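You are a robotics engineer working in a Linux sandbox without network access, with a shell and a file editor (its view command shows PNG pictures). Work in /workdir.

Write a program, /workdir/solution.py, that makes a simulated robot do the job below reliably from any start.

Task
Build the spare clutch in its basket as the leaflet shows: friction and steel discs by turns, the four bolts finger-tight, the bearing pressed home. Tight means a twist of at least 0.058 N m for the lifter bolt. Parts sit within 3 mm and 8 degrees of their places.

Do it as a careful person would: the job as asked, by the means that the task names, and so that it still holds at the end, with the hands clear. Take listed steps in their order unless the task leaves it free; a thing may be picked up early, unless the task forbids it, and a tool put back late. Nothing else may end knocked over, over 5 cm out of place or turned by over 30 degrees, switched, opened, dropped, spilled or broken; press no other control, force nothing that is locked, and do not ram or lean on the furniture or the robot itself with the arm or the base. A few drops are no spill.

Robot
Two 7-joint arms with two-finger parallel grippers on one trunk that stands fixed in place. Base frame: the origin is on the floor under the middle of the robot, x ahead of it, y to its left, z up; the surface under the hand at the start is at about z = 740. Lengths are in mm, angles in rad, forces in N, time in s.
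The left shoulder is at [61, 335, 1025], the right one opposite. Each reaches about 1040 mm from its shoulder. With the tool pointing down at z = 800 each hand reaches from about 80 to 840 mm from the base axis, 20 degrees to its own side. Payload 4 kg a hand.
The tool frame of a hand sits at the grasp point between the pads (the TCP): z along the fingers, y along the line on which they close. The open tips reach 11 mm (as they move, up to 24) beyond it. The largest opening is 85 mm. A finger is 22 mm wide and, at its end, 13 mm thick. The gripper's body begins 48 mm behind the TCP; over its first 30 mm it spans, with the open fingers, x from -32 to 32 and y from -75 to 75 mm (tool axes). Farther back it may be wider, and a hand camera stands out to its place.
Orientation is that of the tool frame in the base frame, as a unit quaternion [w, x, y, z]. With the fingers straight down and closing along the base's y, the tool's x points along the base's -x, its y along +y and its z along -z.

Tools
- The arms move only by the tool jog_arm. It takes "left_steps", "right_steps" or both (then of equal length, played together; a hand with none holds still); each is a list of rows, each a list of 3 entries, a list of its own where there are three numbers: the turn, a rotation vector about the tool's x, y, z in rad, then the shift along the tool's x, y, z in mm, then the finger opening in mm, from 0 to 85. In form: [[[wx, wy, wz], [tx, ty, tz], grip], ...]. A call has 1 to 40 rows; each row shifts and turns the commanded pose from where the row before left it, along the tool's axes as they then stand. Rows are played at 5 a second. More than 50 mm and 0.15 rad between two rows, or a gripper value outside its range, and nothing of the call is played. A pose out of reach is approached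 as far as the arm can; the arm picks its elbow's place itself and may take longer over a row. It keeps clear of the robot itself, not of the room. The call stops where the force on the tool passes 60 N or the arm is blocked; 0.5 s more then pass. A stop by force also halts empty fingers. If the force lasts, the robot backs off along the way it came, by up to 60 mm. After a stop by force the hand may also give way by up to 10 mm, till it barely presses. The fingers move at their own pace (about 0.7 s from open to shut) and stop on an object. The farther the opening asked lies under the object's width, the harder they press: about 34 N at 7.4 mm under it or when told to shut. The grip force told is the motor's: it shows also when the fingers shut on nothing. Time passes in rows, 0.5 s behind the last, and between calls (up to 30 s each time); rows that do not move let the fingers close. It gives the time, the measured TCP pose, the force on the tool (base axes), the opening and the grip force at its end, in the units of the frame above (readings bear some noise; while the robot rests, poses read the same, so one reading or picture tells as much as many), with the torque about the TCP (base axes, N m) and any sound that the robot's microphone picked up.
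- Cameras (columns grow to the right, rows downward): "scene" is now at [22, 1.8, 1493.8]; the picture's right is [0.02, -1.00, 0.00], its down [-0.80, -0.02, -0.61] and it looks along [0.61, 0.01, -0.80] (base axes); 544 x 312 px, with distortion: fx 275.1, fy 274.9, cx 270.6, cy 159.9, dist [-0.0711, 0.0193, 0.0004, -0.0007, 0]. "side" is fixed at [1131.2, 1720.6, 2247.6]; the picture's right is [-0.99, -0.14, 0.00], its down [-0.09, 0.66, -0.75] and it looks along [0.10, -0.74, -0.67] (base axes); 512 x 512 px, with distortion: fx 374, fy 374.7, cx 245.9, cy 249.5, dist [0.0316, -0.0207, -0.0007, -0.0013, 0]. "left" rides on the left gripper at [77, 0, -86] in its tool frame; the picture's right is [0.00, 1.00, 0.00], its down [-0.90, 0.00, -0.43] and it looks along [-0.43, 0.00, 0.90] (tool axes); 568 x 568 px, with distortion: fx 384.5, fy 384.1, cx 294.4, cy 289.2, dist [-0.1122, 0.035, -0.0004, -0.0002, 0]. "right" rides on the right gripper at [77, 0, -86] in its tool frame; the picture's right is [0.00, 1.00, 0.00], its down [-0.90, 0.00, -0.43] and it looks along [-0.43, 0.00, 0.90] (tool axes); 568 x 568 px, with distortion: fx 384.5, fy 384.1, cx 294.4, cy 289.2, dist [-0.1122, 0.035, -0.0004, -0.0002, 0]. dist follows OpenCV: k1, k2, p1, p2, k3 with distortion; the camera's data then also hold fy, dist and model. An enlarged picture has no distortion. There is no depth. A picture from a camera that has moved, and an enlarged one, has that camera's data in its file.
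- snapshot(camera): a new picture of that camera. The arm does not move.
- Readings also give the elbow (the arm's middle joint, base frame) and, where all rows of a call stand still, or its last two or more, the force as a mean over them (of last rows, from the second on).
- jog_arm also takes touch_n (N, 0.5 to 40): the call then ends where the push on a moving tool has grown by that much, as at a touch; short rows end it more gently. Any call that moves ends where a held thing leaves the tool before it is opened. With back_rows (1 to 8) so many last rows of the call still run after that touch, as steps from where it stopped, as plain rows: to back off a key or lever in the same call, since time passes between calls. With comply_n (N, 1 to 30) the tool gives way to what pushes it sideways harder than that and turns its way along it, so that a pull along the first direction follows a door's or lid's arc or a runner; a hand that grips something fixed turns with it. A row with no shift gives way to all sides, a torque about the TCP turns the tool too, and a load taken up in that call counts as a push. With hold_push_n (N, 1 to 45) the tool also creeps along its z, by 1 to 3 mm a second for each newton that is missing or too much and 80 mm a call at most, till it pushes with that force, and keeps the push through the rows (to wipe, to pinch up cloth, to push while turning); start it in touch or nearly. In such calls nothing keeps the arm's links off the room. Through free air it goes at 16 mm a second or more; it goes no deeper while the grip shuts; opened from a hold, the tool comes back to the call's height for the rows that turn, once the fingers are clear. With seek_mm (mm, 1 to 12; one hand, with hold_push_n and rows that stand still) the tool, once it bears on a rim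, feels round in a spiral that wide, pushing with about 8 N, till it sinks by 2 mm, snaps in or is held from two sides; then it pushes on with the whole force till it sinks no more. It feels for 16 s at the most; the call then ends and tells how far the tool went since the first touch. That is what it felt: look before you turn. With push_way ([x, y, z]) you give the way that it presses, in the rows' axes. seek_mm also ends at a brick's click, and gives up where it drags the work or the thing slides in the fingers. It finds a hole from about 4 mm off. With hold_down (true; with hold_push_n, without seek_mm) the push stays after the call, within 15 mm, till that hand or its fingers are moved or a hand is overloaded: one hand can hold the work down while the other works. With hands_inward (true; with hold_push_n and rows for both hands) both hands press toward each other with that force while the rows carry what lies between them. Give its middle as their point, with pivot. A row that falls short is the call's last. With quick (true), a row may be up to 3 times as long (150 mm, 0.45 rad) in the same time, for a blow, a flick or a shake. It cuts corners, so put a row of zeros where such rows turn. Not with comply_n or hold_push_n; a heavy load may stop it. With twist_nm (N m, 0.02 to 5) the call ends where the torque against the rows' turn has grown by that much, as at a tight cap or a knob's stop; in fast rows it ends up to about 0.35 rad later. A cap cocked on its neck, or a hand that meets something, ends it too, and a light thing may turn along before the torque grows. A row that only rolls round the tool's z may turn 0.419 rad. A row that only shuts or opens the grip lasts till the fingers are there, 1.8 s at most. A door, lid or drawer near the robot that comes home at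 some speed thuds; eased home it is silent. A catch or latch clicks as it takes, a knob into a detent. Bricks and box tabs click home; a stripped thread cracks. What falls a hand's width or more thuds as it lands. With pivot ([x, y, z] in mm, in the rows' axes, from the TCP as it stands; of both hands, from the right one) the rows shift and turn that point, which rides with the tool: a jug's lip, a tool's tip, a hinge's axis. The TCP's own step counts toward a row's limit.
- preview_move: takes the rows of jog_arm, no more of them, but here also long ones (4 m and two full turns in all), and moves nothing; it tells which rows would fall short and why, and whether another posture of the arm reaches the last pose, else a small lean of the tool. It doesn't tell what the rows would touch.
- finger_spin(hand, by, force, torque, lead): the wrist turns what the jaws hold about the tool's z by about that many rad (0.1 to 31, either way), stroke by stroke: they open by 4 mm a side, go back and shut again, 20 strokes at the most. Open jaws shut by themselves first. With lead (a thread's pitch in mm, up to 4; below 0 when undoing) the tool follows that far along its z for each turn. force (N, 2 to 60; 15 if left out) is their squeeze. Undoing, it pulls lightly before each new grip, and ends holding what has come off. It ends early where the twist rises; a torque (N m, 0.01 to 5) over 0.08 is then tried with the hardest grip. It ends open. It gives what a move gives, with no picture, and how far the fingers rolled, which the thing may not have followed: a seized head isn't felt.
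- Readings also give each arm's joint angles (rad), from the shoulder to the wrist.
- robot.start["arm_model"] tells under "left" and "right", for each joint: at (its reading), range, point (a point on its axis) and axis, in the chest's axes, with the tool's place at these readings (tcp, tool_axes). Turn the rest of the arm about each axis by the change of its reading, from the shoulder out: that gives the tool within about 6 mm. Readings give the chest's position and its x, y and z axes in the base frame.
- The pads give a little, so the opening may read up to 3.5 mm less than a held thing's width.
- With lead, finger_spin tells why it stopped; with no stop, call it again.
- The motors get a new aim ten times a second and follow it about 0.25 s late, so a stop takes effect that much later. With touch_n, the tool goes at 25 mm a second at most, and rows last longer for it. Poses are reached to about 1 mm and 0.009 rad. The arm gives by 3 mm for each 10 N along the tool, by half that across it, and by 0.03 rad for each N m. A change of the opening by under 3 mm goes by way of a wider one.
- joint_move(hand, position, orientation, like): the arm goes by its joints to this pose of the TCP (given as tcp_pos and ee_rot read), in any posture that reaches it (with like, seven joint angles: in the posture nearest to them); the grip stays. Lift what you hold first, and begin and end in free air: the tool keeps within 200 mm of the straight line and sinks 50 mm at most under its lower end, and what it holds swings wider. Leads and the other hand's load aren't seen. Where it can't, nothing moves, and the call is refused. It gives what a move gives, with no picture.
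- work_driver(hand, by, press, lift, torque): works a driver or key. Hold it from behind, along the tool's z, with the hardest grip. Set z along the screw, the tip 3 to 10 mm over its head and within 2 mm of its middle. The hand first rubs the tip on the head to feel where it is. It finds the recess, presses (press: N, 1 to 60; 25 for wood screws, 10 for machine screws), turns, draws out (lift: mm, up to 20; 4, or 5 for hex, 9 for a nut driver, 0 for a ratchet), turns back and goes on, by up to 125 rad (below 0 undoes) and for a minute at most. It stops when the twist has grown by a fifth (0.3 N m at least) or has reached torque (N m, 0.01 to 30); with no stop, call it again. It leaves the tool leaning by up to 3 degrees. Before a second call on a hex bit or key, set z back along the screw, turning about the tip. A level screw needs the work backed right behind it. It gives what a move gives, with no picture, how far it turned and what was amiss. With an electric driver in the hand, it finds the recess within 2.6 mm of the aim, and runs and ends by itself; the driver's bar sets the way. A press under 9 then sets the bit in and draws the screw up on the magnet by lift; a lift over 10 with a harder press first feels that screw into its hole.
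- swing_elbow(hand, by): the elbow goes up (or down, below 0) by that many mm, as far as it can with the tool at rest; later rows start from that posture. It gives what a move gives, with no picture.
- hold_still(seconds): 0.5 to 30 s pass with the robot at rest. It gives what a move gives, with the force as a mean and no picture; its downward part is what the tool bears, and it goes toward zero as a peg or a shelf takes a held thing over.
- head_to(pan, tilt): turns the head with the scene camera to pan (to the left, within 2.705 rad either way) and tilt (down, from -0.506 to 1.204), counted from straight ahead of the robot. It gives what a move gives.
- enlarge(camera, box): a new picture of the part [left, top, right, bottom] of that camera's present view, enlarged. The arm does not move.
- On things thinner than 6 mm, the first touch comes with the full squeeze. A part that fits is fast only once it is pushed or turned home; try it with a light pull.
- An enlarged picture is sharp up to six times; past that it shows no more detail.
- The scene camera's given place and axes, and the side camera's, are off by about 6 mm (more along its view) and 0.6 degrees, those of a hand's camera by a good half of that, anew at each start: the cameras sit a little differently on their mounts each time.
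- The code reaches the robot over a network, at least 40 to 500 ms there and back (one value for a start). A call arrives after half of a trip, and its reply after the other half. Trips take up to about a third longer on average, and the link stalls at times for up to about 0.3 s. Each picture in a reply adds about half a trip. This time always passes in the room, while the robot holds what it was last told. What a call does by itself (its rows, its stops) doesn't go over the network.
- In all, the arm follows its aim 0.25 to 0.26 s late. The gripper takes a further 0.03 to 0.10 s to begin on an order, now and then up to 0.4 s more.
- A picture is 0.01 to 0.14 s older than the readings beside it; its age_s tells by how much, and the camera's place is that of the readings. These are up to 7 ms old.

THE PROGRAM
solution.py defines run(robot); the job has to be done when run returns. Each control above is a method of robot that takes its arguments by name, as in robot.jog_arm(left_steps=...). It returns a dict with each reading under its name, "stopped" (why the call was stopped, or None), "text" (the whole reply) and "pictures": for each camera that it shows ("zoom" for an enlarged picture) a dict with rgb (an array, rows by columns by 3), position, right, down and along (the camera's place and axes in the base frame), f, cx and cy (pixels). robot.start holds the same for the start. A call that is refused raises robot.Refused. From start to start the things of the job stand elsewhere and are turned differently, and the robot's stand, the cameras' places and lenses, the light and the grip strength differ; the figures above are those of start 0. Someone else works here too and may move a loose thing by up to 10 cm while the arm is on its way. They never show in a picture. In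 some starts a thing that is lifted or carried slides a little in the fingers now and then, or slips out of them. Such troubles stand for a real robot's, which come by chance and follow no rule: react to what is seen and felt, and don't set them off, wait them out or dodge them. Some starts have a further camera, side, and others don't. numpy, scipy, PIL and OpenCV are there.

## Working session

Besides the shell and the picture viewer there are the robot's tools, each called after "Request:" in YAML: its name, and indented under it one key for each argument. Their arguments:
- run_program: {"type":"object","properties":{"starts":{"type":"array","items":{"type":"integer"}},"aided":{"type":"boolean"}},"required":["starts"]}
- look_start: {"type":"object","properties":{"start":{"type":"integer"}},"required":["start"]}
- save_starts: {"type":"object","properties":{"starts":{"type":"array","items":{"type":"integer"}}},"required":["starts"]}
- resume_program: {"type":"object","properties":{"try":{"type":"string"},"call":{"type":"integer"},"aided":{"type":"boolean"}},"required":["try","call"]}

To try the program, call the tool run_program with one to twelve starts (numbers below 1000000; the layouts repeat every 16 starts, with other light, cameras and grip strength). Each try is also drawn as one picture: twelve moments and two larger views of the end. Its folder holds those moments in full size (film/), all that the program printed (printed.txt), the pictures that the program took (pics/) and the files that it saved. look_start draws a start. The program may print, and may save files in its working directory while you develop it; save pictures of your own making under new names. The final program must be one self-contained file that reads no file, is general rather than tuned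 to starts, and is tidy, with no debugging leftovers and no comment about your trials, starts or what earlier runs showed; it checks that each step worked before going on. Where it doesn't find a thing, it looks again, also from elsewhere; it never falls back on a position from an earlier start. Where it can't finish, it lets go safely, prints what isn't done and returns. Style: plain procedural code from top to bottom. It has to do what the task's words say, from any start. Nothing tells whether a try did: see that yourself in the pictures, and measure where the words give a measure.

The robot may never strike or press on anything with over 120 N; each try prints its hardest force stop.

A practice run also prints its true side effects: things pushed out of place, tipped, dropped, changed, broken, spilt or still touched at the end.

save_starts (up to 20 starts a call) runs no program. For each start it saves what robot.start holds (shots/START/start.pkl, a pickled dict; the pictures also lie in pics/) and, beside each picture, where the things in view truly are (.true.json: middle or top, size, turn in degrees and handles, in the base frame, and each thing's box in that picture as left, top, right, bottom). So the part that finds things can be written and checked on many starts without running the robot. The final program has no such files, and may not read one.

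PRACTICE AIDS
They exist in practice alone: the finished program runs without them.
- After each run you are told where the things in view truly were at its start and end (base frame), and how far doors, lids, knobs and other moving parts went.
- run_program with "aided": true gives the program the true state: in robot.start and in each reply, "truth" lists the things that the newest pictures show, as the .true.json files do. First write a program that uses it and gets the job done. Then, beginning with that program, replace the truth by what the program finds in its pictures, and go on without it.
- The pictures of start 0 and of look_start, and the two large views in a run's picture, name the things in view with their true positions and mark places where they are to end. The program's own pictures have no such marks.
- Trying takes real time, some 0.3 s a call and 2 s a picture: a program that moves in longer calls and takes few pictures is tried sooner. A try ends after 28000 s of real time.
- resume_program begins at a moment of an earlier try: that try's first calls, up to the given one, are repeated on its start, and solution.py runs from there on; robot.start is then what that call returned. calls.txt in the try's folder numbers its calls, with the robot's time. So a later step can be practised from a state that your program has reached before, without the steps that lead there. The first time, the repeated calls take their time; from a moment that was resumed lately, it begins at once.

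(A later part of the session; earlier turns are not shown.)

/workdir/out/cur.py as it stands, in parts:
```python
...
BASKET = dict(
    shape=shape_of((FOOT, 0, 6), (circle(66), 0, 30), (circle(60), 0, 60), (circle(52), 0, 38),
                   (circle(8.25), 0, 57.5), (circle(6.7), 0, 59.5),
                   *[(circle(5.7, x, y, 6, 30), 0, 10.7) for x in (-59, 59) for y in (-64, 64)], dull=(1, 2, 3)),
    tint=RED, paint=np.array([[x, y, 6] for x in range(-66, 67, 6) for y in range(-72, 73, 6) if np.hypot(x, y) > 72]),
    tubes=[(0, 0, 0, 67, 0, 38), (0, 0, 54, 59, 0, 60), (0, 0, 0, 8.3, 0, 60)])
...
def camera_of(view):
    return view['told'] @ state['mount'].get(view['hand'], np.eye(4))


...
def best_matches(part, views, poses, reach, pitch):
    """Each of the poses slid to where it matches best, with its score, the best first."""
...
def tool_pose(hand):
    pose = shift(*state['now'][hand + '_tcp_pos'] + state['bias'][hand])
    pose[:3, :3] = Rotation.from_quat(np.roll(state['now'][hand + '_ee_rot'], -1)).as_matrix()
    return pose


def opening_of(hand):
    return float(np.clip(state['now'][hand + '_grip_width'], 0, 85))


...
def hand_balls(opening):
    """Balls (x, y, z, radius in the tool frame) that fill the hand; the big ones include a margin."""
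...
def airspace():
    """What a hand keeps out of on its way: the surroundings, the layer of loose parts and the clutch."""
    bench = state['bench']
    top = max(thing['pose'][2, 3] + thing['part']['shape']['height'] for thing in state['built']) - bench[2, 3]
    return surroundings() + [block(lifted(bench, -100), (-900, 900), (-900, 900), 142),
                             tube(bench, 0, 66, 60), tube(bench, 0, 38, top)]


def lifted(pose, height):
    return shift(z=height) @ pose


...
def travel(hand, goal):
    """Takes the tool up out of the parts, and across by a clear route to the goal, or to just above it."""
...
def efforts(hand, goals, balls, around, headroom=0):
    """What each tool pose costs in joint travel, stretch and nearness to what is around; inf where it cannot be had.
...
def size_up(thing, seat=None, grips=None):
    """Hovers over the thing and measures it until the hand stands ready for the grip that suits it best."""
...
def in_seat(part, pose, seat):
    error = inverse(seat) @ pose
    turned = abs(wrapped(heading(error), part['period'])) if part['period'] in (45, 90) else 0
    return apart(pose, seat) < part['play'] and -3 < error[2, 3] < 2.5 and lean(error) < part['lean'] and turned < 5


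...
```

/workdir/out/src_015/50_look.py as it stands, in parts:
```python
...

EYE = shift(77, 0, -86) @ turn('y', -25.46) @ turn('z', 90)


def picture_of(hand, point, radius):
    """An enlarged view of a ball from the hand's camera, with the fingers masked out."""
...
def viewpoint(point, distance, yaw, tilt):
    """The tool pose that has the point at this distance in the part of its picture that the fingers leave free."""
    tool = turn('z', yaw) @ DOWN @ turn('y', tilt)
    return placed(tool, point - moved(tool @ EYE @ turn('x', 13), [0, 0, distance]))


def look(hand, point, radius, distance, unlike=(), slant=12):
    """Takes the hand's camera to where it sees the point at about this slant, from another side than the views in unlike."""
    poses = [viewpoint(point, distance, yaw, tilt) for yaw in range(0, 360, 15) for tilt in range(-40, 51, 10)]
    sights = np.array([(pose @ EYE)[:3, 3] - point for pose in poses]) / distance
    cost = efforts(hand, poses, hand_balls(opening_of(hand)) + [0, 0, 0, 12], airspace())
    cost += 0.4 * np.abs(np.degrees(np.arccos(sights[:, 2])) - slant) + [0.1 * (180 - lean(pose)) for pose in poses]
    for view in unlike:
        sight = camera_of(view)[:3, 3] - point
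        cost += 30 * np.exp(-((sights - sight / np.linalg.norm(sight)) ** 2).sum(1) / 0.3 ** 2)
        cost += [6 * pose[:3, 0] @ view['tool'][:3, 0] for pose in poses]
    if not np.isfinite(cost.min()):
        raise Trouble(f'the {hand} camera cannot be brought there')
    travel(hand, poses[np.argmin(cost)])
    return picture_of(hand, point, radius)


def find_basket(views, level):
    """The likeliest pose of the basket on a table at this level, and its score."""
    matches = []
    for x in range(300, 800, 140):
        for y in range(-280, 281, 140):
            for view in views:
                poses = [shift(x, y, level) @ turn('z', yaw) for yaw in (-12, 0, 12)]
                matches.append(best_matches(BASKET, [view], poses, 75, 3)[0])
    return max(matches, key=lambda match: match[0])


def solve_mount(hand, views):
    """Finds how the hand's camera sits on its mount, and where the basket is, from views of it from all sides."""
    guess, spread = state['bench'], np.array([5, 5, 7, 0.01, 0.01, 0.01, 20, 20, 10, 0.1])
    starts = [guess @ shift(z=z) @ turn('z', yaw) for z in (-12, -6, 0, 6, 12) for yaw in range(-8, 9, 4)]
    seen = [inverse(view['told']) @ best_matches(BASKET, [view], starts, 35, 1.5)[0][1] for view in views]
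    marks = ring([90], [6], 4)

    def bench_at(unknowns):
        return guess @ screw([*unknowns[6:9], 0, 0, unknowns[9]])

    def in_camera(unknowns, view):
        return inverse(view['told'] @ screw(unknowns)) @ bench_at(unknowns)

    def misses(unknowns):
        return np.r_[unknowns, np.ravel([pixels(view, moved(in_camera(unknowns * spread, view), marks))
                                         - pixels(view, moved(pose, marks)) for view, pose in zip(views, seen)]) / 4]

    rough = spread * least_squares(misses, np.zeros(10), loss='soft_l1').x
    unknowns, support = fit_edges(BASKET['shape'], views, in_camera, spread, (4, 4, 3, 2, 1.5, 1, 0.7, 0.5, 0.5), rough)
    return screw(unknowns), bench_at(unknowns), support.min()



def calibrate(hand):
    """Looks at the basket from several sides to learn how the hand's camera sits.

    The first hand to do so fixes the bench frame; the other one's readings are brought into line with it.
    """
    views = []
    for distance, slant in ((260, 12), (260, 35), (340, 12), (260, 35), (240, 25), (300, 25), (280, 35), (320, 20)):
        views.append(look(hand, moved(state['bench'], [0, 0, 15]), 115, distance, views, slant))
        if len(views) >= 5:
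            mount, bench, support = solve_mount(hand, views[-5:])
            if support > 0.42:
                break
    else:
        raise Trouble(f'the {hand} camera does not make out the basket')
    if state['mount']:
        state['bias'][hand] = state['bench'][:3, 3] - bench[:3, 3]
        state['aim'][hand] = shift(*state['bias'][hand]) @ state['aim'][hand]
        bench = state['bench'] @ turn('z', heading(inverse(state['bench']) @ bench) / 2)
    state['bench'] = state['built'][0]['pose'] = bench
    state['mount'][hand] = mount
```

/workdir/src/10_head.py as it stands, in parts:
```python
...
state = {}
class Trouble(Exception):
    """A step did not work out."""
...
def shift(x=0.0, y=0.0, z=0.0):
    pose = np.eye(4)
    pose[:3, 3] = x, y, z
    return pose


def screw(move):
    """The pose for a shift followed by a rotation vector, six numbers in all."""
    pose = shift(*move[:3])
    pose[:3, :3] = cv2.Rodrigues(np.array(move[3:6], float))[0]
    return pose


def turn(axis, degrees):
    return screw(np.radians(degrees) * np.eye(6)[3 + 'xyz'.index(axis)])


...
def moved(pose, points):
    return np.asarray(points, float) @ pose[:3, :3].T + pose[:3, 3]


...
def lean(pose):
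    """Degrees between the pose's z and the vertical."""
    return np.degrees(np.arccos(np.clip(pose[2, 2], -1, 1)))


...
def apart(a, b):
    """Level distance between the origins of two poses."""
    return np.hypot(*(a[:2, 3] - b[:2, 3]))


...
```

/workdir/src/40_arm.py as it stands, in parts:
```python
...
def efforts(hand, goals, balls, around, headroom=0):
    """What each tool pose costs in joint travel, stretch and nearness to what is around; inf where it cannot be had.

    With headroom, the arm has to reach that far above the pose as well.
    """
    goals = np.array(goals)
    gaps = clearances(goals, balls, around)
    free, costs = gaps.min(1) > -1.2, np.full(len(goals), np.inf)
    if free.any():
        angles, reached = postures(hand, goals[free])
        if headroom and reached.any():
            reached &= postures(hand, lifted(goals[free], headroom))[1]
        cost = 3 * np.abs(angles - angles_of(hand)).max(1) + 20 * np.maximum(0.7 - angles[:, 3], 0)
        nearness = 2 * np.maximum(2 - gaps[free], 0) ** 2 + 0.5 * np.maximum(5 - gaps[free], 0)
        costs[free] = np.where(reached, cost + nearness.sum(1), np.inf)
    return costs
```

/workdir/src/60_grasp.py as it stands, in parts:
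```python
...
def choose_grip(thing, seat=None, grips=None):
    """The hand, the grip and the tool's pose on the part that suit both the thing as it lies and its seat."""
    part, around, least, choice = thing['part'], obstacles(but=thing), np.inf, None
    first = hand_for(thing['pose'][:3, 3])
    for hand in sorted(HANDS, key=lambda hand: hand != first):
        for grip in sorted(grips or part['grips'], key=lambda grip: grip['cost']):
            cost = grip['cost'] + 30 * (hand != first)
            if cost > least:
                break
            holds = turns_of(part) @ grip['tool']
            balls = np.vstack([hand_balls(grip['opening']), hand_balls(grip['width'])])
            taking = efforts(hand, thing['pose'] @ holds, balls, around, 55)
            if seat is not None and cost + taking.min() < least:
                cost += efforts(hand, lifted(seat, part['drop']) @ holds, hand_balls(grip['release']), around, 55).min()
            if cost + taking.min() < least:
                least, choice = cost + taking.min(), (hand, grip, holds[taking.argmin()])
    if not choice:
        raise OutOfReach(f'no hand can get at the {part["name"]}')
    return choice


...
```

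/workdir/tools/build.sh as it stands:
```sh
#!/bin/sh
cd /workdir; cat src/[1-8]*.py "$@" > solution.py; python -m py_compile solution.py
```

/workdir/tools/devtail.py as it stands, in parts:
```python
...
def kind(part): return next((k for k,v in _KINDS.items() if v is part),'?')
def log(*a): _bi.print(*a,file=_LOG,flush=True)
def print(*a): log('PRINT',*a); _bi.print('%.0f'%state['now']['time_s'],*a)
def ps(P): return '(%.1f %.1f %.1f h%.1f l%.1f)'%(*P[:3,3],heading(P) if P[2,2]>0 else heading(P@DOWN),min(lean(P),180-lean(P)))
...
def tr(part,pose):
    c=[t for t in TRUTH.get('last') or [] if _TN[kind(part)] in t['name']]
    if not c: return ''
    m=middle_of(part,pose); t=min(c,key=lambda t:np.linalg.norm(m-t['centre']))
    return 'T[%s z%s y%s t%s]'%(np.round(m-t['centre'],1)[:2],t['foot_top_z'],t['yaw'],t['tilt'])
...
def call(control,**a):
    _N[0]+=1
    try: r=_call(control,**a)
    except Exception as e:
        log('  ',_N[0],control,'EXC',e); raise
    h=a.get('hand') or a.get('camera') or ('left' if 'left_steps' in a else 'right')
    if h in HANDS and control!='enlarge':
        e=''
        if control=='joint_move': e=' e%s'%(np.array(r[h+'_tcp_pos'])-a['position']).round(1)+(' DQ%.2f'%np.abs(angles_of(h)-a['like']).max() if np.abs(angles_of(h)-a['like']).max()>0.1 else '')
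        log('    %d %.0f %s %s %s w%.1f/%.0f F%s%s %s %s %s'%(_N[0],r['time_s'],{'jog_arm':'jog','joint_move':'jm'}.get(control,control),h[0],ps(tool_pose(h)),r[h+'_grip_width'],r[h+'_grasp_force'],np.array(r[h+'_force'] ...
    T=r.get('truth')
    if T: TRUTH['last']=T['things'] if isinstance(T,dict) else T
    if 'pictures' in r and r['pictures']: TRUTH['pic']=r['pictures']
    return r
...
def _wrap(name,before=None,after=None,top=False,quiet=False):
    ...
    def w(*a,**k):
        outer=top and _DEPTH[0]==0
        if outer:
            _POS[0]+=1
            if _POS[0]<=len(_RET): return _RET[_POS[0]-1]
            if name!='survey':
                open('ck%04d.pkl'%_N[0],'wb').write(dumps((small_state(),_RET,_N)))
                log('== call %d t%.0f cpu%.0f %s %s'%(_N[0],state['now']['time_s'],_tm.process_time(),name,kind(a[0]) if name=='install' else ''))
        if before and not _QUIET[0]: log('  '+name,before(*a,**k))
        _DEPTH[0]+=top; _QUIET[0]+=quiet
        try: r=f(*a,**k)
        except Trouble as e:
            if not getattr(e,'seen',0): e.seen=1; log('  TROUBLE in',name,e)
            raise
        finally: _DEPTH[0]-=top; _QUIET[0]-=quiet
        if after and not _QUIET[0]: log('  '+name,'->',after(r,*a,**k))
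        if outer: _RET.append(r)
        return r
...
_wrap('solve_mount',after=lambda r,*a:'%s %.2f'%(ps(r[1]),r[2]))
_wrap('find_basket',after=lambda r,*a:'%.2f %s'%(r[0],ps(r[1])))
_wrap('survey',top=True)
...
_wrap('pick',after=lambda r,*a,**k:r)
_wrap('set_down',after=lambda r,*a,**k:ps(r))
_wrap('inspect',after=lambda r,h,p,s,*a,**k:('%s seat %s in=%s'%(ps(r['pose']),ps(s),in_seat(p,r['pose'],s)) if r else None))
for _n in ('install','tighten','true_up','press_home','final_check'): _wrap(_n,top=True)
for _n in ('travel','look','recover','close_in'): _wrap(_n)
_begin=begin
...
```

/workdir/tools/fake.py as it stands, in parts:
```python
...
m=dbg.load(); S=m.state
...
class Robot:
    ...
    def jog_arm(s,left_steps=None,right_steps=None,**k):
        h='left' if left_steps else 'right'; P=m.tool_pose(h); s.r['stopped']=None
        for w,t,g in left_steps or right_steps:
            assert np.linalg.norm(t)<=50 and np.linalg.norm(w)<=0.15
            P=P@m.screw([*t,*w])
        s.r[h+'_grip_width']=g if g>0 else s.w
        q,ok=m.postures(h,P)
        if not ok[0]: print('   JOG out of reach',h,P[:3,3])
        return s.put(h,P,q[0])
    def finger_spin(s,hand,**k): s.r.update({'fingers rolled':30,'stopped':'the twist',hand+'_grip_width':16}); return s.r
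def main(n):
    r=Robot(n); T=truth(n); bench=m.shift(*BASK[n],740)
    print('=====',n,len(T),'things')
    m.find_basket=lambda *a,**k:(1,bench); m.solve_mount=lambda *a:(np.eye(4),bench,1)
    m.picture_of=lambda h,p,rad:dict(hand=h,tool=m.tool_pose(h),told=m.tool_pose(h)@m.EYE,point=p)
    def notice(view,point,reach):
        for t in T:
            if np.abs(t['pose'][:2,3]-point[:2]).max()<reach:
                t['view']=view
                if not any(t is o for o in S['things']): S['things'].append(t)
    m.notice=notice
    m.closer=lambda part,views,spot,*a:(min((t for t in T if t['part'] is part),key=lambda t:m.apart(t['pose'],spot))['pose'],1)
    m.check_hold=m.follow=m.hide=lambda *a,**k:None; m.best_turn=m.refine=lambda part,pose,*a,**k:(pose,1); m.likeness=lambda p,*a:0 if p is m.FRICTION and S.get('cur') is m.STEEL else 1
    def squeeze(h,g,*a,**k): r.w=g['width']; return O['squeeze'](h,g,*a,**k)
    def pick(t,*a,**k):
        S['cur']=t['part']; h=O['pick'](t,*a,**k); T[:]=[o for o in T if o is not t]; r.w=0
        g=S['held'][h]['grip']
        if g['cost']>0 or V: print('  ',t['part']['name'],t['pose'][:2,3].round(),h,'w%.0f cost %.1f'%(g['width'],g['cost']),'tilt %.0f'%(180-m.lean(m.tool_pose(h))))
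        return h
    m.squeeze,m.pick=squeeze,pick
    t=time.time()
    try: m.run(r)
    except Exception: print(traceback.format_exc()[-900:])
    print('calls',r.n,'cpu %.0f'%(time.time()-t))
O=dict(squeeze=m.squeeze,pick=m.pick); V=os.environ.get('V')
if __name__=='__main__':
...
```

```bash
cd /workdir; python - <<'EOF'
p='/workdir/src/50_look.py'; s=open(p).read()
old=s[s.index('def look('):s.index('def solve_mount')]
new='''def look(hand, point, radius, distance, unlike=(), slant=12):
    """Takes the hand's camera to where it sees the point at about this slant, and not as the views in unlike do."""
    poses = [viewpoint(point, distance, yaw, tilt) for yaw in range(0, 360, 15) for tilt in range(-40, 51, 10)]
    sights = np.array([(pose @ EYE)[:3, 3] - point for pose in poses]) / distance
    cost = efforts(hand, poses, hand_balls(opening_of(hand)) + [0, 0, 0, 12], airspace())
    cost += 0.4 * np.abs(np.degrees(np.arccos(sights[:, 2])) - slant) + [0.1 * (180 - lean(pose)) for pose in poses]
    for view in unlike:
        sight = camera_of(view)[:3, 3] - point
        cost += 30 * np.exp(-((sights - sight / np.linalg.norm(sight)) ** 2).sum(1) / 0.3 ** 2)
        cost += [6 * pose[:3, 0] @ view['tool'][:3, 0] for pose in poses]
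    for best in np.argsort(cost)[:min(4, np.isfinite(cost).sum())]:
        try:
            travel(hand, poses[best])
            return picture_of(hand, point, radius)
        except Trouble as trouble:
            print(f'Looking from elsewhere: {trouble}.')
    raise Trouble(f'the {hand} camera cannot be brought there')


def locate_basket():
    """Finds the basket roughly in the first pictures or, failing that, in more from the head."""
    pictures, matches = state['whole'], []
    for pan, tilt in ((0, 0.75), (0.4, 0.95), (-0.4, 0.95), (0, 1.15), (0, 0.92)):
        for view in map(view_of, pictures.values()):
            matches += [best_matches(BASKET, [view], [shift(x, y, TABLE) @ turn('z', yaw) for yaw in (-12, 0, 12)], 75, 3)[0]
                        for x in range(300, 800, 140) for y in range(-280, 281, 140)]
        score, pose = max(matches, key=lambda match: match[0])
        if score > 1:
            break
        call('head_to', pan=pan, tilt=tilt)
        pictures = call('snapshot', camera='scene')['pictures']
    if score < 0.75:
        raise Trouble('the basket is not to be seen')
    state.update(bench=pose, built=[dict(part=BASKET, pose=pose)], last=pose[:3, 3])
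    return state['built'][0]


'''
s=s.replace(old,new)
s=s.replace("EYE = shift(77, 0, -86) @ turn('y', -25.46) @ turn('z', 90)\n","""TABLE = 740
EYE = shift(77, 0, -86) @ turn('y', -25.46) @ turn('z', 90)
ROUND_TOUR = (260, 12), (260, 35), (340, 12), (260, 35), (240, 25), (195, 25), (300, 25), (280, 35), (210, 15)
""")
old=s[s.index('\n\n\ndef calibrate'):s.index("    else:\n        raise Trouble(f'the {hand} camera does not make")]
new='''

def calibrate(hand):
    """Looks at the basket from several sides to learn how the hand's camera sits.

    The first hand to do so fixes the bench frame; the other one's readings are brought into line with it.
    """
    views = []
    for distance, slant in ROUND_TOUR:
        views.append(look(hand, moved(state['bench'], [0, 0, 15]), 115, distance, views, slant))
        if len(views) >= 6:
            mount, bench, support = solve_mount(hand, views[-6:])
            if support > 0.42:
                break
'''
s=s.replace(old,new)
s=s.replace("return screw(unknowns), bench_at(unknowns), support.min()","return screw(unknowns), bench_at(unknowns), np.sort(support)[1]")
open(p,'w').write(s)

p='/workdir/tools/devtail.py'; s=open(p).read()
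s=s.replace("""('rolled %s/%s M%s'%(r.get('fingers rolled'),r.get('strokes'),r[h+'_moment'])) if control=='finger_spin' else ''))""",
"""('rolled %s/%s M%s'%(r.get('fingers rolled'),r.get('strokes'),r[h+'_moment'])) if control=='finger_spin' else ''))
        if 'hold_push_n' in a or (control=='finger_spin' and r['stopped']): log('    EXTRA',{k:v for k,v in r.items() if k not in state['robot'].start and k not in('text','pictures','truth')},r['stopped'])""")
s=s.replace("_wrap('find_basket',after=lambda r,*a:'%.2f %s'%(r[0],ps(r[1])))","_wrap('locate_basket',after=lambda r,*a:ps(r['pose']),top=True)")
s=s.replace("_wrap('set_down',after=lambda r,*a,**k:ps(r))","_wrap('set_down'); _wrap('line_up',after=lambda r,*a:ps(r))")
s=s.replace("""_wrap('inspect',after=lambda r,h,p,s,*a,**k:('%s seat %s in=%s'%(ps(r['pose']),ps(s),in_seat(p,r['pose'],s)) if r else None))""",
"""_wrap('inspect',after=lambda r,p,b,o,*a,**k:('%s %s seat %s in=%s %s'%(kind(p),ps(r['pose']),ps(b['pose']@o),in_seat(p,r['pose'],b['pose']@o),tr(p,r['pose'])) if r else None))""")
s=s.replace("for _n in ('travel','look','recover','close_in'): _wrap(_n)","for _n in ('travel','recover','close_in','size_up','draw_near'): _wrap(_n)\n_wrap('look',top=True); _wrap('follow',top=True)")
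s=s.replace("if name!='survey':","if name not in('survey','look','follow','locate_basket'):")
open(p,'w').write(s)

p='/workdir/tools/fake.py'; s=open(p).read()
s=s.replace("m.find_basket=lambda *a,**k:(1,bench);","m.best_matches=lambda *a,**k:[(2,bench)];")
s=s.replace("""    def squeeze(h,g,*a,**k): r.w=g['width']; return O['squeeze'](h,g,*a,**k)
""","""    def size_up(*a,**k):
        c=O['size_up'](*a,**k); r.w=c[1]['width']; return c
    def draw_near(t): p=t['pose'][:2,3].round(); O['draw_near'](t); print('   drawn',t['part']['name'],p,t['pose'][:2,3].round())
    m.draw_near=draw_near
""")
s=s.replace("m.squeeze,m.pick=squeeze,pick","m.size_up,m.pick=size_up,pick").replace("O=dict(squeeze=m.squeeze,pick=m.pick)","O=dict(size_up=m.size_up,pick=m.pick,draw_near=m.draw_near)")
s=s.replace("    def finger_spin(","    def hold_still(s,**k): return s.r\n    def finger_spin(")
s=s.replace("        h='left' if left_steps else 'right'; P=m.tool_pose(h); s.r['stopped']=None\n","        h='left' if left_steps else 'right'; P=m.tool_pose(h); s.r['stopped']=None\n        if k.get('hold_push_n',0)>20: P=m.lifted(P,-3)\n")
s=s.replace("        if g['cost']>0 or V:","        if g['cost']>4 or V:")
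open(p,'w').write(s)
EOF
tools/build.sh && (OMP_NUM_THREADS=1 timeout 560 python tools/fake.py 8 0 1 2 > out/f1.txt 2>&1 & OMP_NUM_THREADS=1 timeout 560 python tools/fake.py 10 6 5 3 > out/f2.txt 2>&1; wait; cat out/f1.txt out/f2.txt)
```

```text
===== 8 17 things
   friction disc [785. 245.] left w15 cost 4.4 tilt 8
   drawn lifter plate [ 922. -230.] [ 809. -189.]
   bearing [ 767. -265.] right w27 cost 14.6 tilt 36
The clutch is built.
calls 358 cpu 130
===== 0 17 things
   friction disc [685.  50.] right w15 cost 5.2 tilt 16
   bearing [ 692. -335.] right w27 cost 14.6 tilt 36
The clutch is built.
calls 342 cpu 85
===== 1 17 things
   steel disc [565. 250.] left w11 cost 4.5 tilt 12
   spring [ 873. -366.] right w18 cost 6.0 tilt 24
   bearing [ 931. -257.] right w27 cost 14.6 tilt 36
The clutch is built.
calls 348 cpu 95
===== 2 17 things
Trying again: the friction disc looks different each time.
Trying again: the friction disc looks different each time.
Trying again: the friction disc looks different each time.
Trying again: the friction disc looks different each time.
Stopped: no friction disc is to be seen. Not done: discs stacked, clutch centre set, springs set, lifter plate set, bolts set, bolts tight, bearing pressed home.
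calls 169 cpu 92
===== 10 17 things
   bolt [ 351. -292.] right w10 cost 12.5 tilt 0
   bearing [ 418. -238.] right w27 cost 14.6 tilt 36
The clutch is built.
calls 349 cpu 104
===== 6 17 things
   friction disc [735.   0.] right w15 cost 5.2 tilt 16
   bearing [ 936. -365.] right w27 cost 14.6 tilt 36
The clutch is built.
calls 348 cpu 86
===== 5 17 things
   friction disc [685. 100.] right w15 cost 7.2 tilt 24
   lifter plate [ 854. -238.] right w72 cost 14.8 tilt 24
   bearing [ 734. -188.] right w27 cost 14.6 tilt 36
The clutch is built.
calls 347 cpu 84
===== 3 17 things
   friction disc [635. 340.] left w15 cost 5.6 tilt 8
   bearing [ 655. -300.] right w27 cost 14.6 tilt 36
The clutch is built.
calls 345 cpu 89
```

```bash
cd /workdir; python - <<'EOF'
p='/workdir/src/40_arm.py'; s=open(p).read()
s=s.replace("cost + nearness.sum(1), np.inf)","cost + nearness.max(1) + 0.1 * nearness.sum(1), np.inf)")
open(p,'w').write(s)
EOF
cat > out/t4.py <<'EOF'
import sys; sys.path.insert(0,'/workdir/tools'); import fake, dbg, numpy as np
m=fake.m; cg=m.choose_grip
def f(t,*a,**k):
    r=cg(t,*a,**k); print(t['part']['name'],dbg.ps(m,t['pose']),r[0],r[1]['cost'],dbg.ps(m,t['pose']@r[2]),'now',dbg.ps(m,m.tool_pose(r[0]))); return r
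m.choose_grip=f
fake.main(2)
EOF
OMP_NUM_THREADS=1 timeout 60 python -u out/t4.py | head -24
```

```text
===== 2 17 things
four-post plate (432.0 -104.0 740.0 h-82.0 l0.0) right 0.0 (432.0 -104.0 779.5 h-127.0 l0.0) now (433.5 -101.4 1036.3 h-120.0 l0.0)
four-post plate (432.0 -104.0 740.0 h-82.0 l0.0) right 0.0 (432.0 -104.0 779.5 h-127.0 l0.0) now (432.0 -104.0 824.5 h-127.0 l0.0)
friction disc (585.0 100.0 751.5 h-56.0 l0.0) right 2.0 (591.3 149.7 770.7 h169.0 l8.0) now (494.2 75.7 1031.5 h-165.0 l20.0)
friction disc (585.0 100.0 751.5 h-56.0 l0.0) right 2.0 (591.3 149.7 770.7 h169.0 l8.0) now (591.3 149.7 815.7 h169.0 l8.0)
steel disc (416.0 251.0 752.2 h-89.0 l0.0) left 1.5 (411.0 298.2 773.2 h6.0 l0.0) now (412.3 251.0 1032.2 h0.0 l0.0)
steel disc (416.0 251.0 752.2 h-89.0 l0.0) left 1.5 (411.0 298.2 773.2 h6.0 l0.0) now (411.0 298.2 818.2 h6.0 l0.0)
friction disc (585.0 245.0 751.5 h-62.0 l0.0) left 2.4 (592.8 294.4 771.5 h171.0 l0.0) now (578.3 243.2 1046.8 h15.0 l0.0)
friction disc (585.0 245.0 751.5 h-62.0 l0.0) left 2.4 (577.2 195.6 771.5 h171.0 l0.0) now (592.8 294.4 816.5 h171.0 l0.0)
friction disc (585.0 245.0 751.5 h-62.0 l0.0) left 2.4 (592.8 294.4 771.5 h171.0 l0.0) now (577.2 195.6 816.5 h171.0 l0.0)
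friction disc (585.0 245.0 751.5 h-62.0 l0.0) left 2.4 (577.2 195.6 771.5 h171.0 l0.0) now (592.8 294.4 816.5 h171.0 l0.0)
Trying again: the friction disc looks different each time.
friction disc (585.0 390.0 751.5 h-68.0 l0.0) left 3.5999999999999996 (593.7 340.8 771.5 h-170.0 l0.0) now (591.0 386.5 1046.8 h150.0 l0.0)
friction disc (585.0 390.0 751.5 h-68.0 l0.0) left 3.5999999999999996 (593.7 340.8 771.5 h-170.0 l0.0) now (593.7 340.8 816.5 h-170.0 l0.0)
steel disc (417.0 386.0 752.2 h-96.0 l0.0) left 0.0 (412.0 338.8 773.2 h174.0 l0.0) now (420.6 387.0 1032.2 h-165.0 l0.0)
steel disc (417.0 386.0 752.2 h-96.0 l0.0) left 0.0 (412.0 338.8 773.2 h174.0 l0.0) now (412.0 338.8 818.2 h174.0 l0.0)
friction disc (585.0 245.0 751.5 h-62.0 l0.0) left 2.4 (592.8 294.4 771.5 h171.0 l0.0) now (585.0 238.1 1046.8 h90.0 l0.0)
friction disc (585.0 245.0 751.5 h-62.0 l0.0) left 2.4 (577.2 195.6 771.5 h171.0 l0.0) now (592.8 294.4 816.5 h171.0 l0.0)
friction disc (585.0 245.0 751.5 h-62.0 l0.0) left 2.4 (592.8 294.4 771.5 h171.0 l0.0) now (577.2 195.6 816.5 h171.0 l0.0)
friction disc (585.0 245.0 751.5 h-62.0 l0.0) left 2.4 (577.2 195.6 771.5 h171.0 l0.0) now (592.8 294.4 816.5 h171.0 l0.0)
Trying again: the friction disc looks different each time.
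```

```bash
cd /workdir; python - <<'EOF'
p='/workdir/src/60_grasp.py'; s=open(p).read()
s=s.replace("""            taking = efforts(hand, thing['pose'] @ holds, balls, around, 55)
""","""            taking = efforts(hand, thing['pose'] @ holds, balls, around, 55)
            taking += [min(0.3 * apart(thing['pose'] @ hold, tool_pose(hand)), 5) for hold in holds]
""")
open(p,'w').write(s)
EOF
tools/build.sh && (OMP_NUM_THREADS=1 timeout 570 python tools/fake.py 2 4 7 9 11 > out/f1.txt 2>&1 & OMP_NUM_THREADS=1 timeout 570 python tools/fake.py 12 13 14 15 1 > out/f2.txt 2>&1; wait; cat out/f1.txt out/f2.txt)
```

```text
===== 2 17 things
   bolt [ 376. -291.] right w10 cost 12.5 tilt 0
The clutch is built.
calls 346 cpu 107
===== 4 17 things
   friction disc [685.  50.] right w15 cost 5.2 tilt 16
   friction disc [685. 340.] left w15 cost 5.6 tilt 8
   bearing [ 865. -310.] right w27 cost 14.6 tilt 36
The clutch is built.
calls 346 cpu 103
===== 7 17 things
   bearing [ 865. -310.] right w27 cost 14.6 tilt 36
The clutch is built.
calls 345 cpu 110
===== 9 17 things
The clutch is built.
calls 345 cpu 87
===== 11 17 things
   bearing [ 815. -260.] right w27 cost 14.6 tilt 36
The clutch is built.
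calls 345 cpu 89
===== 12 17 things
The clutch is built.
calls 345 cpu 90
===== 13 17 things
   friction disc [685. 100.] right w15 cost 7.2 tilt 24
   bearing [ 865. -260.] right w27 cost 14.6 tilt 36
The clutch is built.
calls 348 cpu 95
===== 14 17 things
   bolt [ 505. -337.] right w10 cost 9.0 tilt 36
   bearing [ 793. -282.] right w27 cost 14.6 tilt 36
The clutch is built.
calls 342 cpu 112
===== 15 17 things
The clutch is built.
calls 344 cpu 101
===== 1 17 things
   steel disc [565. 250.] left w11 cost 4.5 tilt 12
   spring [ 873. -366.] right w18 cost 6.0 tilt 24
   bearing [ 931. -257.] right w27 cost 14.6 tilt 36
The clutch is built.
calls 348 cpu 106
```

```bash
cd /workdir; tools/build.sh tools/devtail.py; df -h /workdir | tail -1; du -sh runs
```

```text
/dev/vda        252G  2.6G   79G   4% /
1.1G	runs
```

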